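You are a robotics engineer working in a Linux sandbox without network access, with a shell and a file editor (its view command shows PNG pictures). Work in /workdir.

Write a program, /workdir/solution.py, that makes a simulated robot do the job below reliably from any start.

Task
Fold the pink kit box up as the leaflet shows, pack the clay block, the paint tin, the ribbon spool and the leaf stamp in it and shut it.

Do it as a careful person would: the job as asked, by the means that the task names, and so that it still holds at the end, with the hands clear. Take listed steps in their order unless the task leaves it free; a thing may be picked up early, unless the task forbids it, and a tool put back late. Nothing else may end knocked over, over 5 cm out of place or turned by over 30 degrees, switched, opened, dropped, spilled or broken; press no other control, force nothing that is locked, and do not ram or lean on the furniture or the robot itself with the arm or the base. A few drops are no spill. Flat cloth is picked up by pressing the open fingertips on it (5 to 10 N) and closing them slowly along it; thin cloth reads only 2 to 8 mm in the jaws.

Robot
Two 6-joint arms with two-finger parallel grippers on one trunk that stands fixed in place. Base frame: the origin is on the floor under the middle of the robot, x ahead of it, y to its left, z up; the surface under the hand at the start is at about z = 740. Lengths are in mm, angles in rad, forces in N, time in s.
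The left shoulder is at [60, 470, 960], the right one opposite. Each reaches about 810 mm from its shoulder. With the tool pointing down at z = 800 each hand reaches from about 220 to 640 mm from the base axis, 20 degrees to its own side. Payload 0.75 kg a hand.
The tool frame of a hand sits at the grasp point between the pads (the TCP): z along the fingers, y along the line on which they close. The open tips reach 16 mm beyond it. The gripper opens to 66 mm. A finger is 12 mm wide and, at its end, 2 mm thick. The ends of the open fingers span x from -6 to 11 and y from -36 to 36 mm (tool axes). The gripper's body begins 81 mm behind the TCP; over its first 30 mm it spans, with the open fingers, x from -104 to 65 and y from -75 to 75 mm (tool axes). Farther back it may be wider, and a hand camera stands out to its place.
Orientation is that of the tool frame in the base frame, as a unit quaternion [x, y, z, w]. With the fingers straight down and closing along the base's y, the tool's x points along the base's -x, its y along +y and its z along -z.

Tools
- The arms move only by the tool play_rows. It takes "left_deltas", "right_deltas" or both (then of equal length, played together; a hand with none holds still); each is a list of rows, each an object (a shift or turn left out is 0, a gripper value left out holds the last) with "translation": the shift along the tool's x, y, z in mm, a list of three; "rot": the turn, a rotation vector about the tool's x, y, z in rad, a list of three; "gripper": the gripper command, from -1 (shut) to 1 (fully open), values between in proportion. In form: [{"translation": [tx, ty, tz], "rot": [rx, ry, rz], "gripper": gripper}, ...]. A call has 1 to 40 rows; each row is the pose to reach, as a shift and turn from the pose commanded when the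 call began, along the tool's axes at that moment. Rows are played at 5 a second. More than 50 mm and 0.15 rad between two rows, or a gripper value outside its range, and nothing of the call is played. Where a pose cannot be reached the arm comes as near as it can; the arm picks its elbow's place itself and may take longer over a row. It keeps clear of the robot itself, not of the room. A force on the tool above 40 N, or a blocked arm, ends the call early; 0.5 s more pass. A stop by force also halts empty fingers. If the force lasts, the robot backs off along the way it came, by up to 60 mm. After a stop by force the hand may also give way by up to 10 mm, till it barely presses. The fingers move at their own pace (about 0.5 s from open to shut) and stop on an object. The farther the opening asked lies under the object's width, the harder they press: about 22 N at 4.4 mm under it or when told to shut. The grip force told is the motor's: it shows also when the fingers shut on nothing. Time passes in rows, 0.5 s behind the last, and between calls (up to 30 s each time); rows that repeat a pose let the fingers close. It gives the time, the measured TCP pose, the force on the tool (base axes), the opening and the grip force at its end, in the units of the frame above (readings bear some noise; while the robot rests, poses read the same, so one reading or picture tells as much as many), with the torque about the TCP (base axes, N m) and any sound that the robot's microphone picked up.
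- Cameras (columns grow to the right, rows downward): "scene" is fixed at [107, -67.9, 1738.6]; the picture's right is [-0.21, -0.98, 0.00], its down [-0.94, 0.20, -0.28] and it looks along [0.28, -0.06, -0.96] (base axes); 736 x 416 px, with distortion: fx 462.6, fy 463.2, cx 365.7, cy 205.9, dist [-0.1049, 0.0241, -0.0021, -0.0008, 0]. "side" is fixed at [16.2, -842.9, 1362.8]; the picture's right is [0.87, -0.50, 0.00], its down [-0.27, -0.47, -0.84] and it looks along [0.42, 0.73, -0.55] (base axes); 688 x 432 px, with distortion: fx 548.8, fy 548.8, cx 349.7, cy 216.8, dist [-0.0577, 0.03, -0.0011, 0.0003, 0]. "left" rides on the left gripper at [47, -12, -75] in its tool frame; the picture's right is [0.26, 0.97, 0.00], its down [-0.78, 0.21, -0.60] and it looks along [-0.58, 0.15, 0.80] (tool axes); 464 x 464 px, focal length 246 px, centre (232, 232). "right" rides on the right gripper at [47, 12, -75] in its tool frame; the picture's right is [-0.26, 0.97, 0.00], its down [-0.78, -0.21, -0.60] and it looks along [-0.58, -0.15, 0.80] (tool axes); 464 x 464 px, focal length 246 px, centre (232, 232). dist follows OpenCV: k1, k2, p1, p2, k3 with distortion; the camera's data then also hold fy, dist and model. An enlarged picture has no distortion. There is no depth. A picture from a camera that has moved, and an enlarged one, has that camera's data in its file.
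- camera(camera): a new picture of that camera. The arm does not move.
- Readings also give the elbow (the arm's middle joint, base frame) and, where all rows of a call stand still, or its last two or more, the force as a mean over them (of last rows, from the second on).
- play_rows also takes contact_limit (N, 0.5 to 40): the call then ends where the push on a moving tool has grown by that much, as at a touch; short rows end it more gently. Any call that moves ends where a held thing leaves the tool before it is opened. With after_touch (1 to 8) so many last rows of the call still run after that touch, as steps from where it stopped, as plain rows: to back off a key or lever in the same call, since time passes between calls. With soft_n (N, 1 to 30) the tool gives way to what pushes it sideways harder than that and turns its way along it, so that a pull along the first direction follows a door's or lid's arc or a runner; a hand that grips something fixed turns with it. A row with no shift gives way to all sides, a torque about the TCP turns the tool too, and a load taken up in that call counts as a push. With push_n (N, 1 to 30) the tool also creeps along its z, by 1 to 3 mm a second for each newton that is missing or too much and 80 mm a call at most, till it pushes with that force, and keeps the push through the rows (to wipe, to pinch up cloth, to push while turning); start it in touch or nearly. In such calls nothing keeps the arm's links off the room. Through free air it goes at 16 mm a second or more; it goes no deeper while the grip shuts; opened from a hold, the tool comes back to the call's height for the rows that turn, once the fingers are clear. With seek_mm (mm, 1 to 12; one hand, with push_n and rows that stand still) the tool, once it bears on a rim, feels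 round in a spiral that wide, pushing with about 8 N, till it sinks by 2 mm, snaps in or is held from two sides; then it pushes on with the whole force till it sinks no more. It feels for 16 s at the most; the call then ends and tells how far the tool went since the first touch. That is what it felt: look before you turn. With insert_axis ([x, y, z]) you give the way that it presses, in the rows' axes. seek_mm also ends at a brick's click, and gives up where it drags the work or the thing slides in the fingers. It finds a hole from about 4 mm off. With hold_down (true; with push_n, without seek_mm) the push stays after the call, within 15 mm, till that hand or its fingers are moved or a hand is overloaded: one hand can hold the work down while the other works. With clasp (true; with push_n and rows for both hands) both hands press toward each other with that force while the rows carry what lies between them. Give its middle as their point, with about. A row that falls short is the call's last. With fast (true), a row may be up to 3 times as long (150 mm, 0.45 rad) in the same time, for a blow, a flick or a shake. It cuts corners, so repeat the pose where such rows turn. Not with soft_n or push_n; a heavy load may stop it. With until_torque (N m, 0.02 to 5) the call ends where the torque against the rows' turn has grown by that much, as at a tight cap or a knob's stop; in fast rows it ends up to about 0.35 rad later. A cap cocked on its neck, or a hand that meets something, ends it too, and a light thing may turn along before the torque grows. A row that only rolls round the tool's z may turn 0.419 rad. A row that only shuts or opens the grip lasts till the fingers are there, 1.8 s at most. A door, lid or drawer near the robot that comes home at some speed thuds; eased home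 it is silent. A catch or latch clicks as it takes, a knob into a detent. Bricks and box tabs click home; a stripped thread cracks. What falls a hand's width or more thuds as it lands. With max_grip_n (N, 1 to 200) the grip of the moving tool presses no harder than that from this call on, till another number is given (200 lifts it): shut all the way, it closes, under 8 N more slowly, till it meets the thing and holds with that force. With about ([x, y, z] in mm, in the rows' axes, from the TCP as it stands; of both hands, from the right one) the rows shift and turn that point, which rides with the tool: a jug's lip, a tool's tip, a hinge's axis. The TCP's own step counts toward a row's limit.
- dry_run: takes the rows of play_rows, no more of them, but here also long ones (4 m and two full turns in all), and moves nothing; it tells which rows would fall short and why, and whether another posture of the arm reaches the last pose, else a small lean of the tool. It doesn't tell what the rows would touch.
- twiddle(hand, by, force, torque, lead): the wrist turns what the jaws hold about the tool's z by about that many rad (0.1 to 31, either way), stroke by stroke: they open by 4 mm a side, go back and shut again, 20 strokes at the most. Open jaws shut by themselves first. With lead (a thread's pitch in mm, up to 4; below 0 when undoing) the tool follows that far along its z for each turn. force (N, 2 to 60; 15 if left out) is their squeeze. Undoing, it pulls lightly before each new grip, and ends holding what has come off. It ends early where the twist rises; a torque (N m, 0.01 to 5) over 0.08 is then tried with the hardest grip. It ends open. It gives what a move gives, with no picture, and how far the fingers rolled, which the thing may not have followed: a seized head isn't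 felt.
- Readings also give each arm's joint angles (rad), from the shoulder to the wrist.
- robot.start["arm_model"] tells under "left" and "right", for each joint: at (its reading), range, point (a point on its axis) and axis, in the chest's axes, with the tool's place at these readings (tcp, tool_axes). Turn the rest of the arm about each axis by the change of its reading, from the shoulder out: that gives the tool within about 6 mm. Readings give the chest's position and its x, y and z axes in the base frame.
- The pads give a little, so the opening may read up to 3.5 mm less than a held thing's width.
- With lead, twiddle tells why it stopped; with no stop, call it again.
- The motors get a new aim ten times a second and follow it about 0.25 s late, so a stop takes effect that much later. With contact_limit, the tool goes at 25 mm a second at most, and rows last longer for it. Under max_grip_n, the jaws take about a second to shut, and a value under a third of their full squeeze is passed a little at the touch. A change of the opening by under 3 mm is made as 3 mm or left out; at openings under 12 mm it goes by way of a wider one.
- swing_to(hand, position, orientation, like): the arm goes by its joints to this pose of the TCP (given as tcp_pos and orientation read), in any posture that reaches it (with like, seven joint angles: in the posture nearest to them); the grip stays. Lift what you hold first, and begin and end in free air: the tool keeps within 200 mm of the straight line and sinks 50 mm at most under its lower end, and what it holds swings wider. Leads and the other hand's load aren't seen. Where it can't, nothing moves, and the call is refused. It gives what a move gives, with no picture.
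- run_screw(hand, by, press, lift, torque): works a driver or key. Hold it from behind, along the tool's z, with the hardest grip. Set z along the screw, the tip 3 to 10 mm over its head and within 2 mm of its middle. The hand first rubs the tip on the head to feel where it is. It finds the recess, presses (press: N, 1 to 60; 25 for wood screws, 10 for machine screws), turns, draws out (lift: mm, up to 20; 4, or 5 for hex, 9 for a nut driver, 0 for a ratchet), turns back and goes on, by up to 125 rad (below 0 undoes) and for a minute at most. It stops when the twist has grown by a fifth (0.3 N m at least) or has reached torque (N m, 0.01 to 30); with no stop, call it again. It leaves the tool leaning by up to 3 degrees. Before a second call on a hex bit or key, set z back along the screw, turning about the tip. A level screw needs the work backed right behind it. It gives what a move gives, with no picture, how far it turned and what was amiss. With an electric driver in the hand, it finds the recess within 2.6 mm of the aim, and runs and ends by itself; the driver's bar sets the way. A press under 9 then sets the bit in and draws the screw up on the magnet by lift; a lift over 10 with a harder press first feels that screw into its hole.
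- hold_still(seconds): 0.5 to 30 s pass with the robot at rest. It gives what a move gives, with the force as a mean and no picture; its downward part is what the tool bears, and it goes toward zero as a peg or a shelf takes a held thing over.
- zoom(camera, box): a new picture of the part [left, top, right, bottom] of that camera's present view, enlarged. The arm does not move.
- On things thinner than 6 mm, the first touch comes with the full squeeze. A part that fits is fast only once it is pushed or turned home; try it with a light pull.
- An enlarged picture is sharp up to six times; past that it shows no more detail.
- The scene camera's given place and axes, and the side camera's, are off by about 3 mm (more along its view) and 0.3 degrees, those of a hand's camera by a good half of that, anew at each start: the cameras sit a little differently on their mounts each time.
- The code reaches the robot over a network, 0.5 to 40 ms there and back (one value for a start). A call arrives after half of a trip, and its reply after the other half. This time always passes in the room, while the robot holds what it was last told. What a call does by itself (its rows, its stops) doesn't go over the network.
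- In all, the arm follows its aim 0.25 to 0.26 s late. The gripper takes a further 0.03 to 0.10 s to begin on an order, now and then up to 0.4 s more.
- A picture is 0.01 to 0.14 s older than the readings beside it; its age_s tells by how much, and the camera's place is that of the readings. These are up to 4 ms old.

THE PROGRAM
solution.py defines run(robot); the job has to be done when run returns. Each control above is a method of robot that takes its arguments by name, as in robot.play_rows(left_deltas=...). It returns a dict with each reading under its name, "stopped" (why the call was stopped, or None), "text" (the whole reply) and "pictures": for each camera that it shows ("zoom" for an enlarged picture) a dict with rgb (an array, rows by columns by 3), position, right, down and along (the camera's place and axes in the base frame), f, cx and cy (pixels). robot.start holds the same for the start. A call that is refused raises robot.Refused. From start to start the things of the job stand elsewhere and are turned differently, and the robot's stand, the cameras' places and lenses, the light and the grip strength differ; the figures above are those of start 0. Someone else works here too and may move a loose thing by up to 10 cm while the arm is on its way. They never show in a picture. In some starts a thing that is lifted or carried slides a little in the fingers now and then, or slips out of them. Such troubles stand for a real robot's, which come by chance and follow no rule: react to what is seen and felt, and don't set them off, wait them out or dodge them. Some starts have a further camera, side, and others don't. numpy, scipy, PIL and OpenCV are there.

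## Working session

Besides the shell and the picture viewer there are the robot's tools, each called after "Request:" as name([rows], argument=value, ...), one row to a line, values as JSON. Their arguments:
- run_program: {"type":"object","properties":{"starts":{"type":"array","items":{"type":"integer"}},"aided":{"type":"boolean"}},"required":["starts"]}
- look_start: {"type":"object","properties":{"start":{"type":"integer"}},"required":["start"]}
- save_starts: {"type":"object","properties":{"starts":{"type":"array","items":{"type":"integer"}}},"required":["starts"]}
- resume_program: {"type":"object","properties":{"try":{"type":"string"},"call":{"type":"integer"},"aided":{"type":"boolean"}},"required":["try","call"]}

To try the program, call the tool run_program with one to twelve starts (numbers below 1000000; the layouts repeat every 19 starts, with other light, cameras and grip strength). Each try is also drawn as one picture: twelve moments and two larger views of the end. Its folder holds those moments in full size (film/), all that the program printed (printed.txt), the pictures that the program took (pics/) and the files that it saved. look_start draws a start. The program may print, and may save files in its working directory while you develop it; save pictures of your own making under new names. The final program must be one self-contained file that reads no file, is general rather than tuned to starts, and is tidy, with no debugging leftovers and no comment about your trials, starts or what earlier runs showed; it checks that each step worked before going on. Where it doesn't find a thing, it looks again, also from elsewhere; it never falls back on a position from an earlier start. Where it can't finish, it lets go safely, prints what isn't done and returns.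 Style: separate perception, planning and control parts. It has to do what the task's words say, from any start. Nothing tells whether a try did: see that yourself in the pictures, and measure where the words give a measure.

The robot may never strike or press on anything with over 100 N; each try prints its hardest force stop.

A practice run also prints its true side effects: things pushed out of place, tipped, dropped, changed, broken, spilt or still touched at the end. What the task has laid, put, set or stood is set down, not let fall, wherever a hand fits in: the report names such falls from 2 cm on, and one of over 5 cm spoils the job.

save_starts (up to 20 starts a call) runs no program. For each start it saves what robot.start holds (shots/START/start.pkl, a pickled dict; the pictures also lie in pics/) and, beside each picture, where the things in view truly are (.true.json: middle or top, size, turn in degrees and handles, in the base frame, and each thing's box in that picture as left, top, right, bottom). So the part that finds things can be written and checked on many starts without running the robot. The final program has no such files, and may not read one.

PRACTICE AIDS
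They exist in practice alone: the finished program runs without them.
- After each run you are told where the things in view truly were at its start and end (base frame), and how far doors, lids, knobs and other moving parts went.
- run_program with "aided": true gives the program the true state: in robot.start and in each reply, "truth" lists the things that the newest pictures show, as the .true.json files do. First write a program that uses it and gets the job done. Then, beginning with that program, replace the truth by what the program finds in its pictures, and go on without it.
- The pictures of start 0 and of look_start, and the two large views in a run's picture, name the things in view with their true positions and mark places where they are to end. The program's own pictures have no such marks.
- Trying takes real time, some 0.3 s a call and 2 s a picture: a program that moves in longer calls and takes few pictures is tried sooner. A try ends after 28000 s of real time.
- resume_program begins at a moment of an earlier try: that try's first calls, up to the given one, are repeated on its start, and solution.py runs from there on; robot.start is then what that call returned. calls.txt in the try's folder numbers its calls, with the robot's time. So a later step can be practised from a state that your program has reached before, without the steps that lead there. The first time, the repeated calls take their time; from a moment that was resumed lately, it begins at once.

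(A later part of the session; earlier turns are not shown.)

Request:
resume_program(try="074_start104", call=336, aided=true)

```text
start 104: the program ran to its end; ended at 1046 s after 93 calls; force stops 0; side effects: none; picture: runs/077_start104/film.png
truly, at the start (base frame, mm): pink kit box middle [322.0, -91.0, 741.0], turned 139.0 degrees; clay block middle [455.0, 97.0, 749.0], turned -38.0 degrees; pink kit box inside top [321.0, -92.0, 743.0], turned 139.0 degrees; paint tin middle [577.0, 16.0, 749.0], turned -161.0 degrees; ribbon spool middle [551.0, -223.0, 749.0], turned -117.0 degrees; leaf stamp middle [611.0, -95.0, 749.0], turned -103.0 degrees; leaflet middle [398.0, -483.0, 873.0], turned -144.0 degrees; pink kit box right front ear middle [316.0, 70.0, 741.0], turned to -0.0 degrees (shut 90.0, open 0.0); pink kit box inner wall middle [434.0, 37.0, 741.0], turned to 0.0 degrees (shut 90.0, open 0.0); pink kit box wall top middle [416.0, 17.0, 741.0], turned to -0.0 degrees (shut 90.0, open 0.0); pink kit box front wall middle [398.0, -4.0, 741.0], turned to -0.0 degrees (shut 90.0, open 0.0); pink kit box right side middle [239.0, -18.0, 741.0], turned to 0.0 degrees (shut 90.0, open 0.0); pink kit box left lid wing middle [246.0, -330.0, 741.0], turned to 0.0 degrees (shut 90.0, open 0.0); pink kit box left back ear middle [329.0, -250.0, 741.0], turned to 0.0 degrees (shut 90.0, open 0.0); pink kit box left front ear middle [482.0, -76.0, 741.0], turned to -0.0 degrees (shut 90.0, open 0.0); pink kit box left side middle [405.0, -164.0, 741.0], turned to 0.0 degrees (shut 90.0, open 0.0)
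truly, at the end (base frame, mm): pink kit box middle [419.0, -11.0, 741.0], turned 155.0 degrees; clay block middle [395.0, 25.0, 752.0], turned 155.0 degrees; pink kit box inside top [418.0, -12.0, 743.0], turned 155.0 degrees; paint tin middle [431.0, -63.0, 752.0], turned 174.0 degrees; ribbon spool middle [367.0, -42.0, 752.0], turned -112.0 degrees; leaf stamp middle [470.0, -2.0, 752.0], turned -145.0 degrees; leaflet middle [398.0, -483.0, 873.0], turned -144.0 degrees; pink kit box right front ear middle [403.0, 94.0, 766.0], turned to 89.6 degrees (shut 90.0, open 0.0); pink kit box wall top middle [455.0, 70.0, 790.0], turned to 88.4 degrees (shut 90.0, open 0.0); pink kit box front wall middle [457.0, 73.0, 766.0], turned to 89.4 degrees (shut 90.0, open 0.0); pink kit box lid flap middle [452.0, 62.0, 773.0], turned to 88.2 degrees (shut 90.0, open 0.0); pink kit box inner wall middle [454.0, 66.0, 766.0], turned to 90.7 degrees (shut 90.0, open 0.0); pink kit box right side middle [340.0, 25.0, 766.0], turned to 89.6 degrees (shut 90.0, open 0.0); pink kit box right lid wing middle [342.0, 20.0, 773.0], turned to 89.0 degrees (shut 90.0, open 0.0); pink kit box left front ear middle [508.0, 46.0, 766.0], turned to 89.6 degrees (shut 90.0, open 0.0); pink kit box lid middle [416.0, -17.0, 791.0], turned to 91.3 degrees (shut 90.0, open 0.0)
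truly, parts that move: pink kit box right front ear turns from 90 (shut) to 0 (open) degrees: -0 at the start, -0.2 to 91.6 on the way, 89.6 at the end; pink kit box inner wall turns from 90 (shut) to 0 (open) degrees: 0 at the start, 0 to 107.4 on the way, 90.7 at the end; pink kit box wall top turns from 90 (shut) to 0 (open) degrees: -0 at the start, -0 to 98.3 on the way, 88.4 at the end; pink kit box front wall turns from 90 (shut) to 0 (open) degrees: -0 at the start, -0.1 to 91 on the way, 89.4 at the end; pink kit box right side turns from 90 (shut) to 0 (open) degrees: 0 at the start, 0 to 131.3 on the way, 89.6 at the end; pink kit box left lid wing turns from 90 (shut) to 0 (open) degrees: 0 at the start, 0 to 172 on the way, 90.1 at the end; pink kit box left back ear turns from 90 (shut) to 0 (open) degrees: 0 at the start, -1.9 to 172 on the way, 93.2 at the end; pink kit box left front ear turns from 90 (shut) to 0 (open) degrees: -0 at the start, -1.9 to 91.5 on the way, 89.6 at the end
sync cpu1 #339 t=851 box [283.  295.3] 60.3 err [-1.1  1.3  0.3] 
packing the things: a move ended early: stopped in row 6 (right hand): the held thing left the tool; the commanded pose is now the measured one
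pack cpu16 #403 t=975 box [283.2 295.4] 60.4 err [-0.9  1.3  0.4] 
shut cpu6 #429 t=1046 box [288.7 300.4] 65.3 err [-2.4  2.7  0.3] back=88/15 lid=100/91 flap=70/88
press cpu0 #429 t=1046 box [288.7 300.4] 65.3 err [-2.4  2.7  0.3]
```

```bash
cd /workdir; wc -l src/*.py; cat tmp/cl.sh; ls runs | tail -8
```

```text
   323 src/1_geometry.py
   202 src/2_vision.py
   338 src/3_belief.py
   240 src/4_control.py
   801 src/5_planning.py
   425 src/6_job.py
  2329 total
#!/bin/bash
# cl.sh run from to : compact log
awk "/$2/,/${3:-ZZZ}/" /workdir/runs/$1/log.txt | grep -v "  try\|^plans" | sed -E 's/ side-=[^#]* inner=[0-9]+//; s/ side-=.* front=[0-9]+//; s/  */ /g; s/\[ /[/g; s/a move ended early: stopped in//; s/: the force.*/ FORCE/; s/; the comm.*//; s/n=[0-9]+ tip //g; s/\.[0-9]([] ])/\1/g; s/left/L/g; s/right/R/g' | cut -c1-${W:-170}
074_start105
074_start106
074_start107
074_start108
074_start109
075_start103
076_start105
077_start104
```

```bash
cd /workdir; cat src/6*.py
```

```text
# ========================================================================= the job

ATTEMPTS = 4
MOST_LAG = 6  # how far a hand may stay above its way while nothing is stuck
ROLLED_WALL = 14  # the opening reads no more than this on the rolled front wall
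GAP_SLACK = 6  # how far the opening may read from the width of a thing that is held
ROLLED = TRAY | {"top": 79, "inner": 100}
UNROLLED = [WALLS_UP | {"front": 49, "top": 50, "inner": 52}, WALLS_UP | {"front": 44, "top": 20, "inner": 8}]

# act() does a step once. outcomes are the folds that it may leave, the wanted ones first, and
# done() tells whether it is finished. The folds in `settles` are then known without looking.
Step = namedtuple("Step", "task act outcomes done attempts settles", defaults=(ATTEMPTS, {}))


class Job:
    def __init__(self, robot):
        self.scene = Scene()
        self.rig = Rig(robot, self.scene.belief)
        self.arms = self.rig.arms
        self.pressed = False  # whether the shut lid has been held down till its creases set

    @property
    def box(self):
        return self.scene.box

    def steps(self):
        """The leaflet's steps, with the packing before the last."""
        def fold(task, place, work, name, angles, least, **more):
            return Step(task, partial(self.fold, place, work), [{name: angle} for angle in angles],
                        lambda: self.box.angles[name] > least, **more)

        def ear(task, place, work, name, *angles):
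            return fold(task, place, work, name, angles, angles[0] - 32, settles={name: angles[0]})

        return [
            fold("raising the right-hand wall", SIDES_PLACE, side_work("-"), "side-", (78, 8, 40), 60),
            fold("raising the left-hand wall", SIDES_PLACE, side_work("+"), "side+", (78, 8, 40), 60),
            ear("folding the right-hand front ear", SIDES_PLACE, front_ear_work("-"), "front ear-", 68),
            ear("folding the left-hand front ear", SIDES_PLACE, front_ear_work("+"), "front ear+", 68),
            fold("raising the front wall", FRONT_PLACE, front_work(), "front", (44, 8), 30),
            Step("rolling the front wall over", self.lock_front, [ROLLED] + UNROLLED, self.tray_locked, 4, TRAY),
            ear("folding the right-hand back ear", FRONT_PLACE, back_ear_work("-"), "back ear-", 92, 30),
            ear("folding the left-hand back ear", BACK_PLACE, back_ear_work("+"), "back ear+", 92, 30),
            Step("raising the back wall", partial(self.fold, BACK_PLACE, back_wall_work()),
                 [{"back": BACK_REST, "lid": 0}, {"back": 10, "lid": 0}], lambda: self.lid_slope() > 15, 6),
            Step("laying the lid back", partial(self.fold, BACK_PLACE, flatten_work()),
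                 [{"back": 0, "lid": 0}], lambda: self.lid_slope() < 5, settles={"back": 0, "lid": 0}),
            fold("folding the left-hand wing", BACK_PLACE, wing_work("+"), "wing+", (88, 8, 50), 83),
            fold("folding the right-hand wing", BACK_PLACE, wing_work("-"), "wing-", (88, 8, 50), 83),
            fold("folding the flap", BACK_PLACE, flap_work(), "flap", (76, 8, 45), 68),
            Step("lifting the lid", partial(self.fold, PACK_PLACE, lift_work()),
                 [{"back": LIFTED_REST, "lid": -2}], lambda: self.lid_slope() > 8),
            Step("packing the things", self.pack_next, [], lambda: not self.unpacked(), 14),
            Step("shutting the lid", self.shut_lid,
                 [{"back": back, "lid": lid} for back, lid in ((88, 92), (85, 68), (80, 45), (45, 30), (BACK_REST, 0))],
                 lambda: self.lid_slope() > 166),
            Step("pressing the lid down", self.press_lid, [{"back": 88, "lid": 92}],
                 lambda: self.pressed and self.lid_slope() > 175),
        ]

    def begin(self):
        for hand in HANDS:
            self.rig.regain_track(hand)
        self.survey()
        self.calibrate()

    def carry_out(self, step):
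        """Do a step, look whether it worked, and do it again if not."""
        for _ in range(step.attempts):
            if step.done():
                break
            unchanged = [{name: self.box.angles[name] for name in folds} for folds in step.outcomes[:1]]
            guesses = step.outcomes + unchanged
            try:
                step.act()
            except Trouble as trouble:
                print(f"{step.task}: {trouble}")
                guesses = unchanged + step.outcomes
                self.let_go()
            self.review(guesses)
        if not step.done():
            raise Trouble(f"{step.task} did not work")
        self.scene.belief.know(step.settles)

    # ---- looking

    def survey(self, guesses=()):
        """With the hands out of the way, look at the whole table."""
        self.go_home(*HANDS)
        for _ in range(3):
            self.scene.belief.loosen("box", [3, 3, 1.5])
            if self.scene.take_in(self.rig.shoot("scene"), [{}, *guesses]):
                return
        raise Trouble("the box is not to be seen")

    def review(self, guesses):
        """See which of the guesses about the folds is right: first from close by, then from above."""
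        near = [hand for hand in HANDS if not self.at_home(hand)]
        if near:
            self.scene.belief.loosen("box", [4, 4, 2])
            for name in self.standing_free():
                self.scene.belief.loosen(name, 5)
            self.scene.belief.choose([self.rig.shoot(hand) for hand in near], guesses or [{}])
        self.survey(guesses)

    def standing_free(self):
        """The creases that are bent and held by nothing else, so that handling the box may change them."""
        locked = list(TRAY) if self.tray_locked() else []
        return [name for name, angle in self.box.angles.items() if angle > 25 and name not in locked and "ear" not in name]

    def sight(self, hand):
        """A hand takes a close look at the box, which has to lie where it was seen."""
        shot, belief = self.rig.shoot(hand), self.scene.belief
        fit = belief.observe(shot)
        if not (fit.good or fit.close) and misfit(belief.corrected(shot), self.box) > 3 * CLEARLY:
            raise Trouble(f"the {hand} hand does not see the box where it lay")

    def look_from(self, strokes):
        """The corrected shot from the best of these vantages, or None if none is free."""
        for plan in feasible(self.arms, strokes, None, self.room())[:1]:
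            self.approach(plan.stroke)
            shot = self.rig.shoot(plan.stroke.hand)
            self.scene.belief.observe(shot)
            return self.scene.belief.corrected(shot)
        return None

    def calibrate(self):
        """Each hand looks at the blank from several sides, which shows the faults of its readings."""
        for hand in HANDS:
            points = [self.box.at(*spot) for spot in ((130, 0), (60, 60), (60, -60), (0, -90))]
            for facing in (-100, -35, 35, 100):
                self.look_from(vantages(hand, points, facing))
            self.survey()

    def search(self, names):
        """The hands look over the table, part by part, till these things are found."""
        for hand, along, across in (("right", 280, 480), ("left", 480, 240), ("right", 100, 500),
                                    ("left", 450, 390), ("left", 300, 260), ("right", 0, 420)):
            if all(name in self.scene.things for name in names):
                return
            point = on_table(along, across)
            view = self.look_from([stroke for facing in range(-135, 136, 45) for stroke in vantages(hand, [point], facing)])
            if view:
                self.scene.note_things(view, point, 130)
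            self.survey()
        if any(name not in self.scene.things for name in names):
            raise Trouble("the " + " or the ".join(names) + " is not to be found")

    # ---- moving the hands

    def room(self, without=None):
        return Room(np.vstack([self.scene.obstacles(without), standing(self.box.cloud())]))

    def travel(self, hand, goal, load=None):
        arm, other, room = self.arms[hand], self.arms[OTHER[hand]], self.room(without=load)
        if not arm.tracked:
            self.rig.regain_track(hand)
        target = arm.spheres([Row(arm.joints(goal.tip, goal.R), goal.gap, NO_FORCE)])
        rows = apart(target, other.spheres([other.aim])) > 0 and route(arm, goal, room, other, bool(load))
        if not rows and goal is not HOME[hand]:
            self.go_home(other.hand)
            rows = route(arm, goal, room, other, bool(load))
        if not rows:
            raise NoRoom(f"the {hand} hand finds no free way")
        self.rig.play({hand: rows})

    def at_home(self, hand):
        return np.linalg.norm(self.arms[hand].goal.tip - HOME[hand].tip) < 25

    def go_home(self, *hands):
        """If one hand is in the other's way, it goes first."""
        for hand in hands[:-1]:
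            with contextlib.suppress(NoRoom):
                self.go_home(hand)
        for hand in reversed(hands):
            if not self.at_home(hand):
                self.travel(hand, HOME[hand])

    def approach(self, *strokes):
        """Bring each hand to the start of its stroke."""
        goals = {stroke.hand: stroke.ways(self.box)[0] for stroke in strokes}
        for _ in range(2):
            for hand, goal in goals.items():
                now = self.arms[hand].goal
                if np.linalg.norm(now.tip - goal.tip) > 1 or np.abs(now.R - goal.R).max() > 0.02:
                    self.travel(hand, goal)

    def let_go(self):
        """Both hands open a little and rise, the one that holds the work down last."""
        for arm in sorted(self.arms.values(), key=lambda arm: -arm.aim.push[2]):
            if not self.at_home(arm.hand):
                with contextlib.suppress(Trouble):
                    self.rig.lift_off(arm.hand, gap=np.clip(arm.gap + 12, 28, OPEN))

    # ---- moving the things

    def transfer(self, name, targets):
        """Take a thing and set it down on one of the targets, or on the way to one."""
        take, grip, target = plan_transfer(self.arms, self.scene.things[name], targets, self.box, self.scene.obstacles(name))
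        thing, box = self.pick_up(name, take, grip), self.box
        try:
            self.travel(take.hand, putting_ways(target, grip)[0], load=name)
            if target.foot[2] > TABLE_Z:
                self.sight(take.hand)
                target = target._replace(foot=self.box.at(*box.local(target.foot)))
        except Slipped:
            raise
        except Trouble as trouble:
            print(f"putting the {name} back: {trouble}")
            target = thing
            self.travel(take.hand, putting_ways(target, grip)[0], load=name)
        self.rig.move({take.hand: putting_ways(target, grip)})
        self.rig.move({take.hand: leaving_ways(target, grip)}, max_grip_n=200)
        self.scene.note(target)

    def pick_up(self, name, take, grip):
        """Gives the thing as it lay."""
        hand, arm, thing = take.hand, self.arms[take.hand], self.scene.things[name]
        self.travel(hand, take.ways(thing)[0])
        seen, likeness = find_again(self.scene.belief.corrected(self.rig.shoot(hand)), thing, 25)
        twist = 0 if thing.kind.round else (seen.yaw - thing.yaw + 90) % 180 - 90
        if likeness < 0.5 or abs(twist) > 12 or np.linalg.norm(seen.foot - thing.foot) > 18:
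            raise Trouble(f"the {name} is not where it was seen")
        thing = seen._replace(yaw=thing.yaw + twist)
        self.scene.note(thing)
        *_, down = ways = take.ways(thing)
        self.rig.stroke(hand, ways)
        if arm.tip[2] - down.tip[2] > MOST_LAG:
            raise Trouble(f"the fingers do not go down round the {name}")
        self.rig.play({hand: [arm.aim._replace(gap=0)] * 4}, max_grip_n=thing.kind.grip)
        self.check_grip(hand, thing, grip)
        self.rig.move({hand: [down._replace(tip=down.tip + 30 * UP, gap=0, step=15)]})
        self.check_grip(hand, thing, grip)
        return thing

    def check_grip(self, hand, thing, grip):
        if abs(self.arms[hand].gap - grip_width(thing, grip)) > GAP_SLACK:
            raise Trouble(f"the {thing.name} is not in the grip")

    def unpacked(self):
        return [name for name in KINDS if name not in self.scene.packed]

    def pack_next(self):
        name = self.unpacked()[0]
        self.search([name])
        goal = around(PACK_PLACE.box(self.scene.edge), self.box)[0]
        if not lies_at(self.box, goal, 20, 8):
            self.bring(PACK_PLACE, goal)
        self.transfer(name, packing_spots(self.scene.things[name], self.box, self.scene.obstacles(name)))

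    def clear_the_way(self, place, goal):
        """Set aside the things that lie where the box is going to be moved or folded, as far as a hand can."""
        self.search(list(KINDS))
        left_alone = []
        for _ in range(12):
            swept = swept_by(self.box, goal, place, self.scene.edge)
            things = [thing for name, thing in self.scene.loose.items()
                      if name not in left_alone and in_the_way(thing, self.box, swept)]
            if not things:
                return
            thing = min(things, key=lambda thing: thing.foot @ ACROSS)
            try:
                self.transfer(thing.name, parking_spots(thing, swept, self.scene.obstacles(thing.name)))
            except Trouble as trouble:
                print(f"setting the {thing.name} aside: {trouble}")
                left_alone += [thing.name] * isinstance(trouble, NoRoom)
                self.let_go()
            self.survey()
        raise Trouble("the things would not be got out of the way")

    # ---- moving the box

    def bring(self, place, goal):
        for _ in range(4):
            self.clear_the_way(place, goal)
            if self.tray_locked():
                self.tow(goal)
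            else:
                self.slide(goal)
            self.survey()
            if lies_at(self.box, goal, 10, 4):
                return
        raise Trouble("the box would not be moved into place")

    def slide(self, goal):
        """Both hands press on the flat card and slide it."""
        strokes = plan_slide(self.arms, self.box, goal, self.room())
        self.approach(*strokes)
        self.sight("left")
        paths = {stroke.hand: stroke.ways(self.box) for stroke in strokes}
        self.rig.move({hand: ways[:3] for hand, ways in paths.items()})
        self.scene.belief.expect(goal, 20)
        self.rig.move(dragged({hand: ways[2:] for hand, ways in paths.items()}))
        self.rig.lift_off(*HANDS)

    def tow(self, goal):
        """One hand takes the tray by its front wall and draws it along."""
        strokes = [towing(stroke, goal) for stroke in variants(wall_grip_ways, (20, 0, 40, -20, 55, -40))]
        stroke = best(feasible(self.arms, strokes, self.box, Room(self.scene.obstacles())))
        self.approach(stroke)
        self.sight(stroke.hand)
        ways = [way._replace(step=min(way.step, 20)) for way in stroke.ways(self.box)]
        self.scene.belief.expect(goal, 8)
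        self.rig.move({stroke.hand: ways})
        self.rig.lift_off(stroke.hand, gap=34)

    # ---- folding

    def get_ready(self, place, work):
        """Bring the box to where there is room for some work, and the hands over it. Gives their strokes."""
        pair, goals = None, around(place.box(self.scene.edge), self.box)
        if lies_at(self.box, goals[0], 22, 8):
            self.clear_the_way(place, self.box)
            with contextlib.suppress(NoRoom):
                pair = pair_up(self.arms, work, self.box, self.scene.obstacles())
        if not pair:
            self.bring(place, plan_place(self.arms, work, goals, self.scene.fixtures()))
            pair = pair_up(self.arms, work, self.box, self.scene.obstacles())
        self.approach(*reversed(pair))
        self.sight(pair[0].hand)
        return pair

    def fold(self, place, work):
        """One hand holds the card down while the other makes its stroke."""
        stroke, hold = self.get_ready(place, work)
        self.rig.move({hold.hand: hold.ways(self.box)})
        self.rig.stroke(stroke.hand, stroke.ways(self.box), hold.hand, self.scene.shows)
        self.rig.lift_off(hold.hand)

    def tray_locked(self):
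        return self.rig.clicks > 0

    def lock_front(self):
        """Roll the front wall over the ears; once it is rolled, press its tabs home."""
        if min(self.box.angles[name] for name in ("front", "side+", "side-")) > 78:
            self.seat_tabs()
            return
        roll, prop = self.get_ready(FRONT_PLACE, roll_work())
        self.sight(prop.hand)
        ways, propping = roll.ways(self.box), prop.ways(self.box)
        for prop_part, roll_part in (("down", "raise"), ("in", "catch"), ("out", "roll")):
            self.rig.move({prop.hand: part_of(propping, prop_part)})
            self.rig.stroke(roll.hand, part_of(ways, roll_part), prop.hand)
        for _ in range(3):
            if self.arms[roll.hand].gap > ROLLED_WALL:
                self.rig.stroke(roll.hand, part_of(ways, "squeeze"), prop.hand)
        self.rig.stroke(roll.hand, part_of(ways, "release"), prop.hand)
        self.rig.lift_off(roll.hand, gap=30)
        self.rig.lift_off(prop.hand, gap=54)
        if self.tray_locked():
            self.seat_tabs()

    def seat_tabs(self):
        """Pinch the rolled wall's foot till both tabs have clicked, and press it down from the top."""
        self.scene.belief.know(ROLLED)
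        self.survey()
        for u, alongs in ((87, (30, 0, -30)), (85, (-40, -20, 0)), (89, (40, 20, 0))):
            if self.rig.clicks < 2:
                self.work_alone(variants(pinch_ways, alongs), self.box.cloud())
            self.work_alone(variants(seat_ways, alongs, (0, 12, -12, 24, -24), u=u), self.box.cloud())
            if self.rig.clicks > 1:
                return

    def work_alone(self, strokes, card):
        """One hand makes the best of these strokes."""
        stroke = best(feasible(self.arms, strokes, self.box, Room(self.scene.obstacles(), card)))
        self.approach(stroke)
        self.sight(stroke.hand)
        self.rig.stroke(stroke.hand, stroke.ways(self.box))

    def lid_slope(self):
        return self.box.angles["back"] + self.box.angles["lid"]

    def shut_lid(self):
        """One hand pushes the lid over, while the other holds the tray and guides the flap into it."""
        push, guide = self.get_ready(PACK_PLACE, shut_work())
        for _ in range(4):
            self.sight(guide.hand)
            pushing, guiding = push.ways(self.box), guide.ways(self.box)
            self.rig.stroke(guide.hand, part_of(guiding, "down", "out"))
            if self.lid_slope() < 140:
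                self.rig.stroke(push.hand, part_of(pushing, "over"))
            if self.lid_follows(push.hand, part_of(pushing, "near")):
                self.rig.stroke(guide.hand, part_of(guiding, "scoop"))
                if self.lid_follows(push.hand, part_of(pushing, "in")):
                    self.rig.stroke(guide.hand, part_of(guiding, "away"))
                    self.rig.stroke(push.hand, part_of(pushing, "press"))
                    self.pressed = True
                    return
            self.rig.stroke(push.hand, part_of(pushing, "near")[:1])
            self.rig.stroke(guide.hand, part_of(guiding, "out") + guiding[:1])
            self.scene.belief.loosen("box", [6, 6, 5])
            self.scene.belief.choose([self.rig.shoot(guide.hand)], [{"back": 90, "lid": 58}])
        raise Trouble("the lid does not go down")

    def lid_follows(self, hand, ways):
        """Push the lid down way by way, but stop where it is stuck."""
        for way in ways:
            self.rig.stroke(hand, [way])
            if self.arms[hand].tip[2] - way.tip[2] > MOST_LAG:
                return False
        return True

    def press_lid(self):
        stroke = best(feasible(self.arms, lid_pushes(pressing_ways), self.box, Room(self.scene.obstacles())))
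        self.approach(stroke)
        self.rig.stroke(stroke.hand, stroke.ways(self.box))
        self.pressed = True


def run(robot):
    job = Job(robot)
    steps_left = job.steps()
    try:
        job.begin()
        while steps_left:
            job.carry_out(steps_left[0])
            del steps_left[0]
        print("The box is folded, packed and shut.")
    except Trouble as trouble:
        print(f"Stopped: {trouble}. Not done: {', '.join(step.task for step in steps_left)}.")
        job.let_go()
        with contextlib.suppress(Trouble):
            job.go_home(*HANDS)
```

```bash
cd /workdir; cat src/4*.py
```

```text
# ========================================================================= control

STIFFNESS = np.array([190, 350, 280, 65, 120, 50.0])  # of the joints, N m / rad
BRACING = 0.5                                        # the share of a push that the other hand takes
LOAD_FRICTION = 0.7                                  # the share of a load by which a lifting shoulder's friction grows
MOST_LEAD = 15.0                                     # how far a hand aims beyond its way at the most
ROW_SHIFT, ROW_TURN = 42.0, 0.13                     # the most that one row moves

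# A place for the fingertips, with the force that they are to exert there, the row length on the way
# to it, the directions in which they must truly get there, those in which they feel for the work,
# the folds that the hand's camera must show there, the seconds that they stay there, and the part of
# the stroke that it belongs to. A Row is the same in joint angles.
Way = namedtuple("Way", "tip R gap push step firm feel folds dwell part",
                 defaults=(NO_FORCE, ROW_SHIFT, (), (), None, 0, ""))
EVERY_WAY = tuple(np.eye(3))
Row = namedtuple("Row", "q gap push planted", defaults=(False,))


def friction_band(q):
    """How far each joint's command must lead it, when moving back and when moving forth."""
    reach = UPPER_ARM[0] * np.cos(q[1]) + UPPER_ARM[2] * np.sin(q[1]) + FOREARM * np.sin(q[1] + q[2])
    return (np.array([-4, -9 - 0.077 * reach, -16, -5, -6.5, -6]) / 1000,
            np.array([3, -4, 3.5, 5, 6.5, 6]) / 1000)


class Arm:
    """One arm: its readings, their errors, and the commands that make up for soft joints."""

    def __init__(self, hand, belief, reply):
        self.hand, self.belief = hand, belief
        self.read(reply)
        self.aim, self.lead = Row(self.q, OPEN, NO_FORCE), np.zeros(6)
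        self.lose_track()

    def read(self, reply):
        self.q = np.delete(reply[self.hand + "_joint angles"], 2)
        self.tcp = np.array(reply[self.hand + "_tcp_pos"])
        self.R = Rotation.from_quat(reply[self.hand + "_orientation"]).as_matrix()
        self.gap = reply[self.hand + "_finger_gap"]

    def lose_track(self):
        """A stop has set the command to one that keeps the arm where it reads."""
        self.command, self.loaded = self.q + np.mean(friction_band(self.q), 0), self.q
        self.aim = Row(self.q, self.aim.gap, NO_FORCE)
        self.tracked = False

    def corrected(self, q, tcp, R):
        error = self.belief.hand_error(self.hand, q)
        R = spin(error[3:]) @ R
        return tcp + error[:3] + R @ TIP, R

    @property
    def tip(self):
        """Where the fingertips truly are."""
        return self.corrected(self.q, self.tcp, self.R)[0]

    @property
    def goal(self):
        """Where the fingertips were last sent."""
        return Way(*self.corrected(self.aim.q, *forward(self.hand, self.aim.q)[:2]), self.aim.gap, self.aim.push)

    def joints(self, tip, R):
        """The joint readings at which the hand truly has this pose."""
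        q = inverse(self.hand, tip - R @ TIP, R)
        for _ in range(2):
            if q is not None:
                error = self.belief.hand_error(self.hand, q)
                q = inverse(self.hand, tip - R @ TIP - error[:3], spin(-error[3:]) @ R)
        if q is None:
            raise Trouble(f"the {self.hand} hand cannot reach {np.round(tip)}")
        return q

    def spheres(self, rows):
        """Centres and radii of the spheres that hold the hand and forearm, for each row."""
        faults = self.belief.mean[self.belief.index[self.hand]]
        centres, radii = zip(*(balls(self.hand, row.q + faults[:6], row.gap) for row in rows))
        return np.array(centres) + faults[8:11], np.array(radii)

    def line(self, ways, start=None):
        """Rows that lead the fingertips along straight lines through the ways."""
        rows, last = [], start or self.goal
        for way in ways:
            twist = rotvec(last.R.T @ way.R)
            count = int(max(1, np.ceil(np.linalg.norm(way.tip - last.tip) / way.step),
                            np.ceil(np.linalg.norm(twist) / ROW_TURN), np.ceil(abs(way.gap - last.gap) / 22),
                            np.ceil(np.linalg.norm(way.push - last.push) / 5)))
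            for part in np.arange(1, count + 1) / count:
                q = self.joints(last.tip + part * (way.tip - last.tip), last.R @ spin(part * twist))
                rows.append(Row(q, last.gap + part * (way.gap - last.gap), last.push + part * (way.push - last.push)))
            last = way
        return rows

    def sweep(self, start, end, gap):
        """Rows that turn all joints evenly from one posture to another."""
        poses = [forward(self.hand, q) for q in np.linspace(start, end, 9)]
        pace = max(max(np.linalg.norm(b.tcp - a.tcp) / ROW_SHIFT, np.linalg.norm(rotvec(a.R.T @ b.R)) / ROW_TURN)
                   for a, b in zip(poses, poses[1:]))
        return [Row(q, gap, NO_FORCE) for q in np.linspace(start, end, int(8 * pace) + 2)[1:]]

    def commands(self, rows):
        """Joint commands, with the gap as a seventh value, led by what friction and the push will cost."""
        commands = [np.r_[self.command, self.aim.gap]]
        for row in rows:
            posture = forward(self.hand, row.q)
            wrench = np.r_[row.push, np.cross(posture.R @ TIP, row.push)]
            loaded = row.q + posture.jacobian.T @ wrench / 1000 / STIFFNESS
            low, high = friction_band(row.q)
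            low[1] = min(low[1] + LOAD_FRICTION * (loaded[1] - row.q[1]), high[1] - 0.01)
            moving = np.clip((loaded - self.loaded) / 0.002, -1, 1) * (not row.planted)
            self.lead = np.clip(self.lead + np.abs(moving) * (np.where(moving > 0, high, low) - self.lead), low, high)
            self.aim, self.loaded, self.command = row, loaded, loaded + self.lead
            commands.append(np.r_[self.command, row.gap])
        return np.array(commands)

    def strides(self, commands):
        """The step between each two commands, as a share of the longest row allowed."""
        poses = [forward(self.hand, command) for command in commands]
        return [max(np.linalg.norm(b.tcp - a.tcp) / 48, np.linalg.norm(rotvec(a.R.T @ b.R)) / 0.144)
                for a, b in zip(poses, poses[1:])]

    def deltas(self, commands):
        """All commands after the first, as rows for play_rows."""
        origin, *poses = (forward(self.hand, command) for command in commands)
        return [{"translation": (origin.R.T @ (pose.tcp - origin.tcp)).tolist(),
                 "rot": rotvec(origin.R.T @ pose.R).tolist(),
                 "gripper": float(np.clip(2 * command[6] / OPEN - 1, -1, 1))}
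                for pose, command in zip(poses, commands[1:])]


class Rig:
    """Both arms and the cameras."""

    def __init__(self, robot, belief):
        self.robot = robot
        self.arms = {hand: Arm(hand, belief, robot.start) for hand in HANDS}
        self.clicks = 0

    def take(self, reply):
        self.clicks += sum(line.count("click") for line in reply["text"].splitlines() if line.startswith("heard"))
        for arm in self.arms.values():
            arm.read(reply)
        return reply

    def play(self, paths, **options):
        """Play rows for one hand or both."""
        count = max(map(len, paths.values()))
        commands = {hand: self.arms[hand].commands(rows + rows[-1:] * (count - len(rows)))
                    for hand, rows in paths.items()}
        splits = np.ceil(np.max([self.arms[hand].strides(commands[hand]) for hand in paths], 0) + 1e-6)
        moments = np.concatenate([[0]] + [steps(i, i + 1, 1 / split + 1e-9) for i, split in enumerate(splits)])
        for first in range(0, len(moments) - 1, 40):
            deltas = {hand + "_deltas": self.arms[hand].deltas(np.column_stack(
                [np.interp(moments[first:first + 41], range(count + 1), column) for column in commands[hand].T]))
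                for hand in paths}
            try:
                reply = self.take(self.robot.play_rows(**deltas, **options))
                fault = reply["stopped"] or ("out of reach" in reply["text"] and "a pose was out of reach")
            except self.robot.Refused as refusal:
                fault = str(refusal)
            if fault:
                for hand in paths:
                    self.arms[hand].lose_track()
                raise (Slipped if "left the tool" in fault else Trouble)(f"a move ended early: {fault}")

    def move(self, ways, **options):
        """Lead the fingertips of one hand or both along straight lines."""
        self.play({hand: self.arms[hand].line(path) for hand, path in ways.items()}, **options)

    def stroke(self, hand, ways, holder=None, shows=None):
        """One hand makes a stroke while the other, if it holds the work down, braces against it.

        The hand aims beyond its firm ways by as much as it takes to get there.
        shows(shot, folds) judges the pictures that are taken on the way.
        """
        arm, bracing = self.arms[hand], self.arms[holder or OTHER[hand]]
        hold, held_at = bracing.aim._replace(push=bracing.aim.push * UP, planted=True), bracing.tip
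        lead, beyond = np.zeros(3), np.zeros(3)

        def send(path):
            rows = arm.line([way._replace(tip=way.tip + beyond + lead * bool(way.firm)) for way in path])
            holding = [hold._replace(push=hold.push - BRACING * row.push * [1, 1, 0]) for row in rows]
            self.play({hand: rows, holder: holding} if holder else {hand: rows})

        while ways:
            count = next((i + 1 for i, way in enumerate(ways) if way.firm or way.feel or way.folds or way.dwell), len(ways))
            path, last, ways = ways[:count], ways[count - 1], ways[count:]
            lead = lead * (count == 1)
            for _ in range(3):
                try:
                    send(path)
                except Slipped:
                    if count > 1:
                        raise
                    continue
                miss = last.tip + beyond + (bracing.tip - held_at) * [1, 1, 0] - arm.tip
                miss = sum((axis * (miss @ axis) for axis in last.firm), np.zeros(3))
                lead, path = np.clip(lead + 0.6 * np.clip(miss, -8, 8), -MOST_LEAD, MOST_LEAD), [last]
                if np.linalg.norm(miss) < (4 if ways and ways[0].firm else 2.5):
                    break
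            for direction in last.feel:
                beyond, held_at = beyond + direction * np.clip((arm.tip - last.tip - beyond) @ direction, 0, 7), bracing.tip
            if last.folds and not shows(self.shoot(hand), last.folds):
                raise Trouble(f"the card did not follow the {hand} hand")
            if last.dwell:
                self.take(self.robot.hold_still(seconds=last.dwell))

    def lift_off(self, *hands, gap=None):
        """The hands ease off, open to the gap if one is given, and rise from the work."""
        paths = {}
        for hand in hands:
            arm = self.arms[hand]
            there = arm.goal._replace(tip=arm.tip, push=NO_FORCE)
            opened = there._replace(gap=gap or there.gap)
            rise = max(TABLE_Z + 74 - there.tip[2], 20) * UP
            paths[hand] = [there, opened, opened, opened._replace(tip=there.tip + rise, step=20)]
        self.move(paths, max_grip_n=200)

    def regain_track(self, hand):
        """Give the arm an absolute command, from which later rows can be reckoned. Needs free air."""
        arm = self.arms[hand]
        low, high = friction_band(arm.q)
        q = arm.q + (low + high) / 2
        pose = forward(hand, q)
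        self.take(self.robot.swing_to(hand=hand, position=pose.tcp.tolist(),
                                      orientation=Rotation.from_matrix(pose.R).as_quat().tolist(),
                                      like=np.insert(q, 2, 0.0).tolist()))
        arm.command, arm.lead = q, np.clip(q - arm.q, low, high)
        arm.loaded = q - arm.lead
        arm.aim, arm.tracked = Row(arm.loaded, arm.aim.gap, NO_FORCE), True

    def shoot(self, camera):
        view = View(self.robot.camera(camera=camera)["pictures"][camera])
        if camera not in HANDS:
            return Shot(camera, view, None, view.origin)
        arm = self.arms[camera]
        for side in (1, -1):
            view.hide(arm.tcp + ((FINGER_HULL + [0, arm.gap / 2, 0]) * [1, side, 1]) @ arm.R.T)
        return Shot(camera, view, arm.q, arm.tcp)
```

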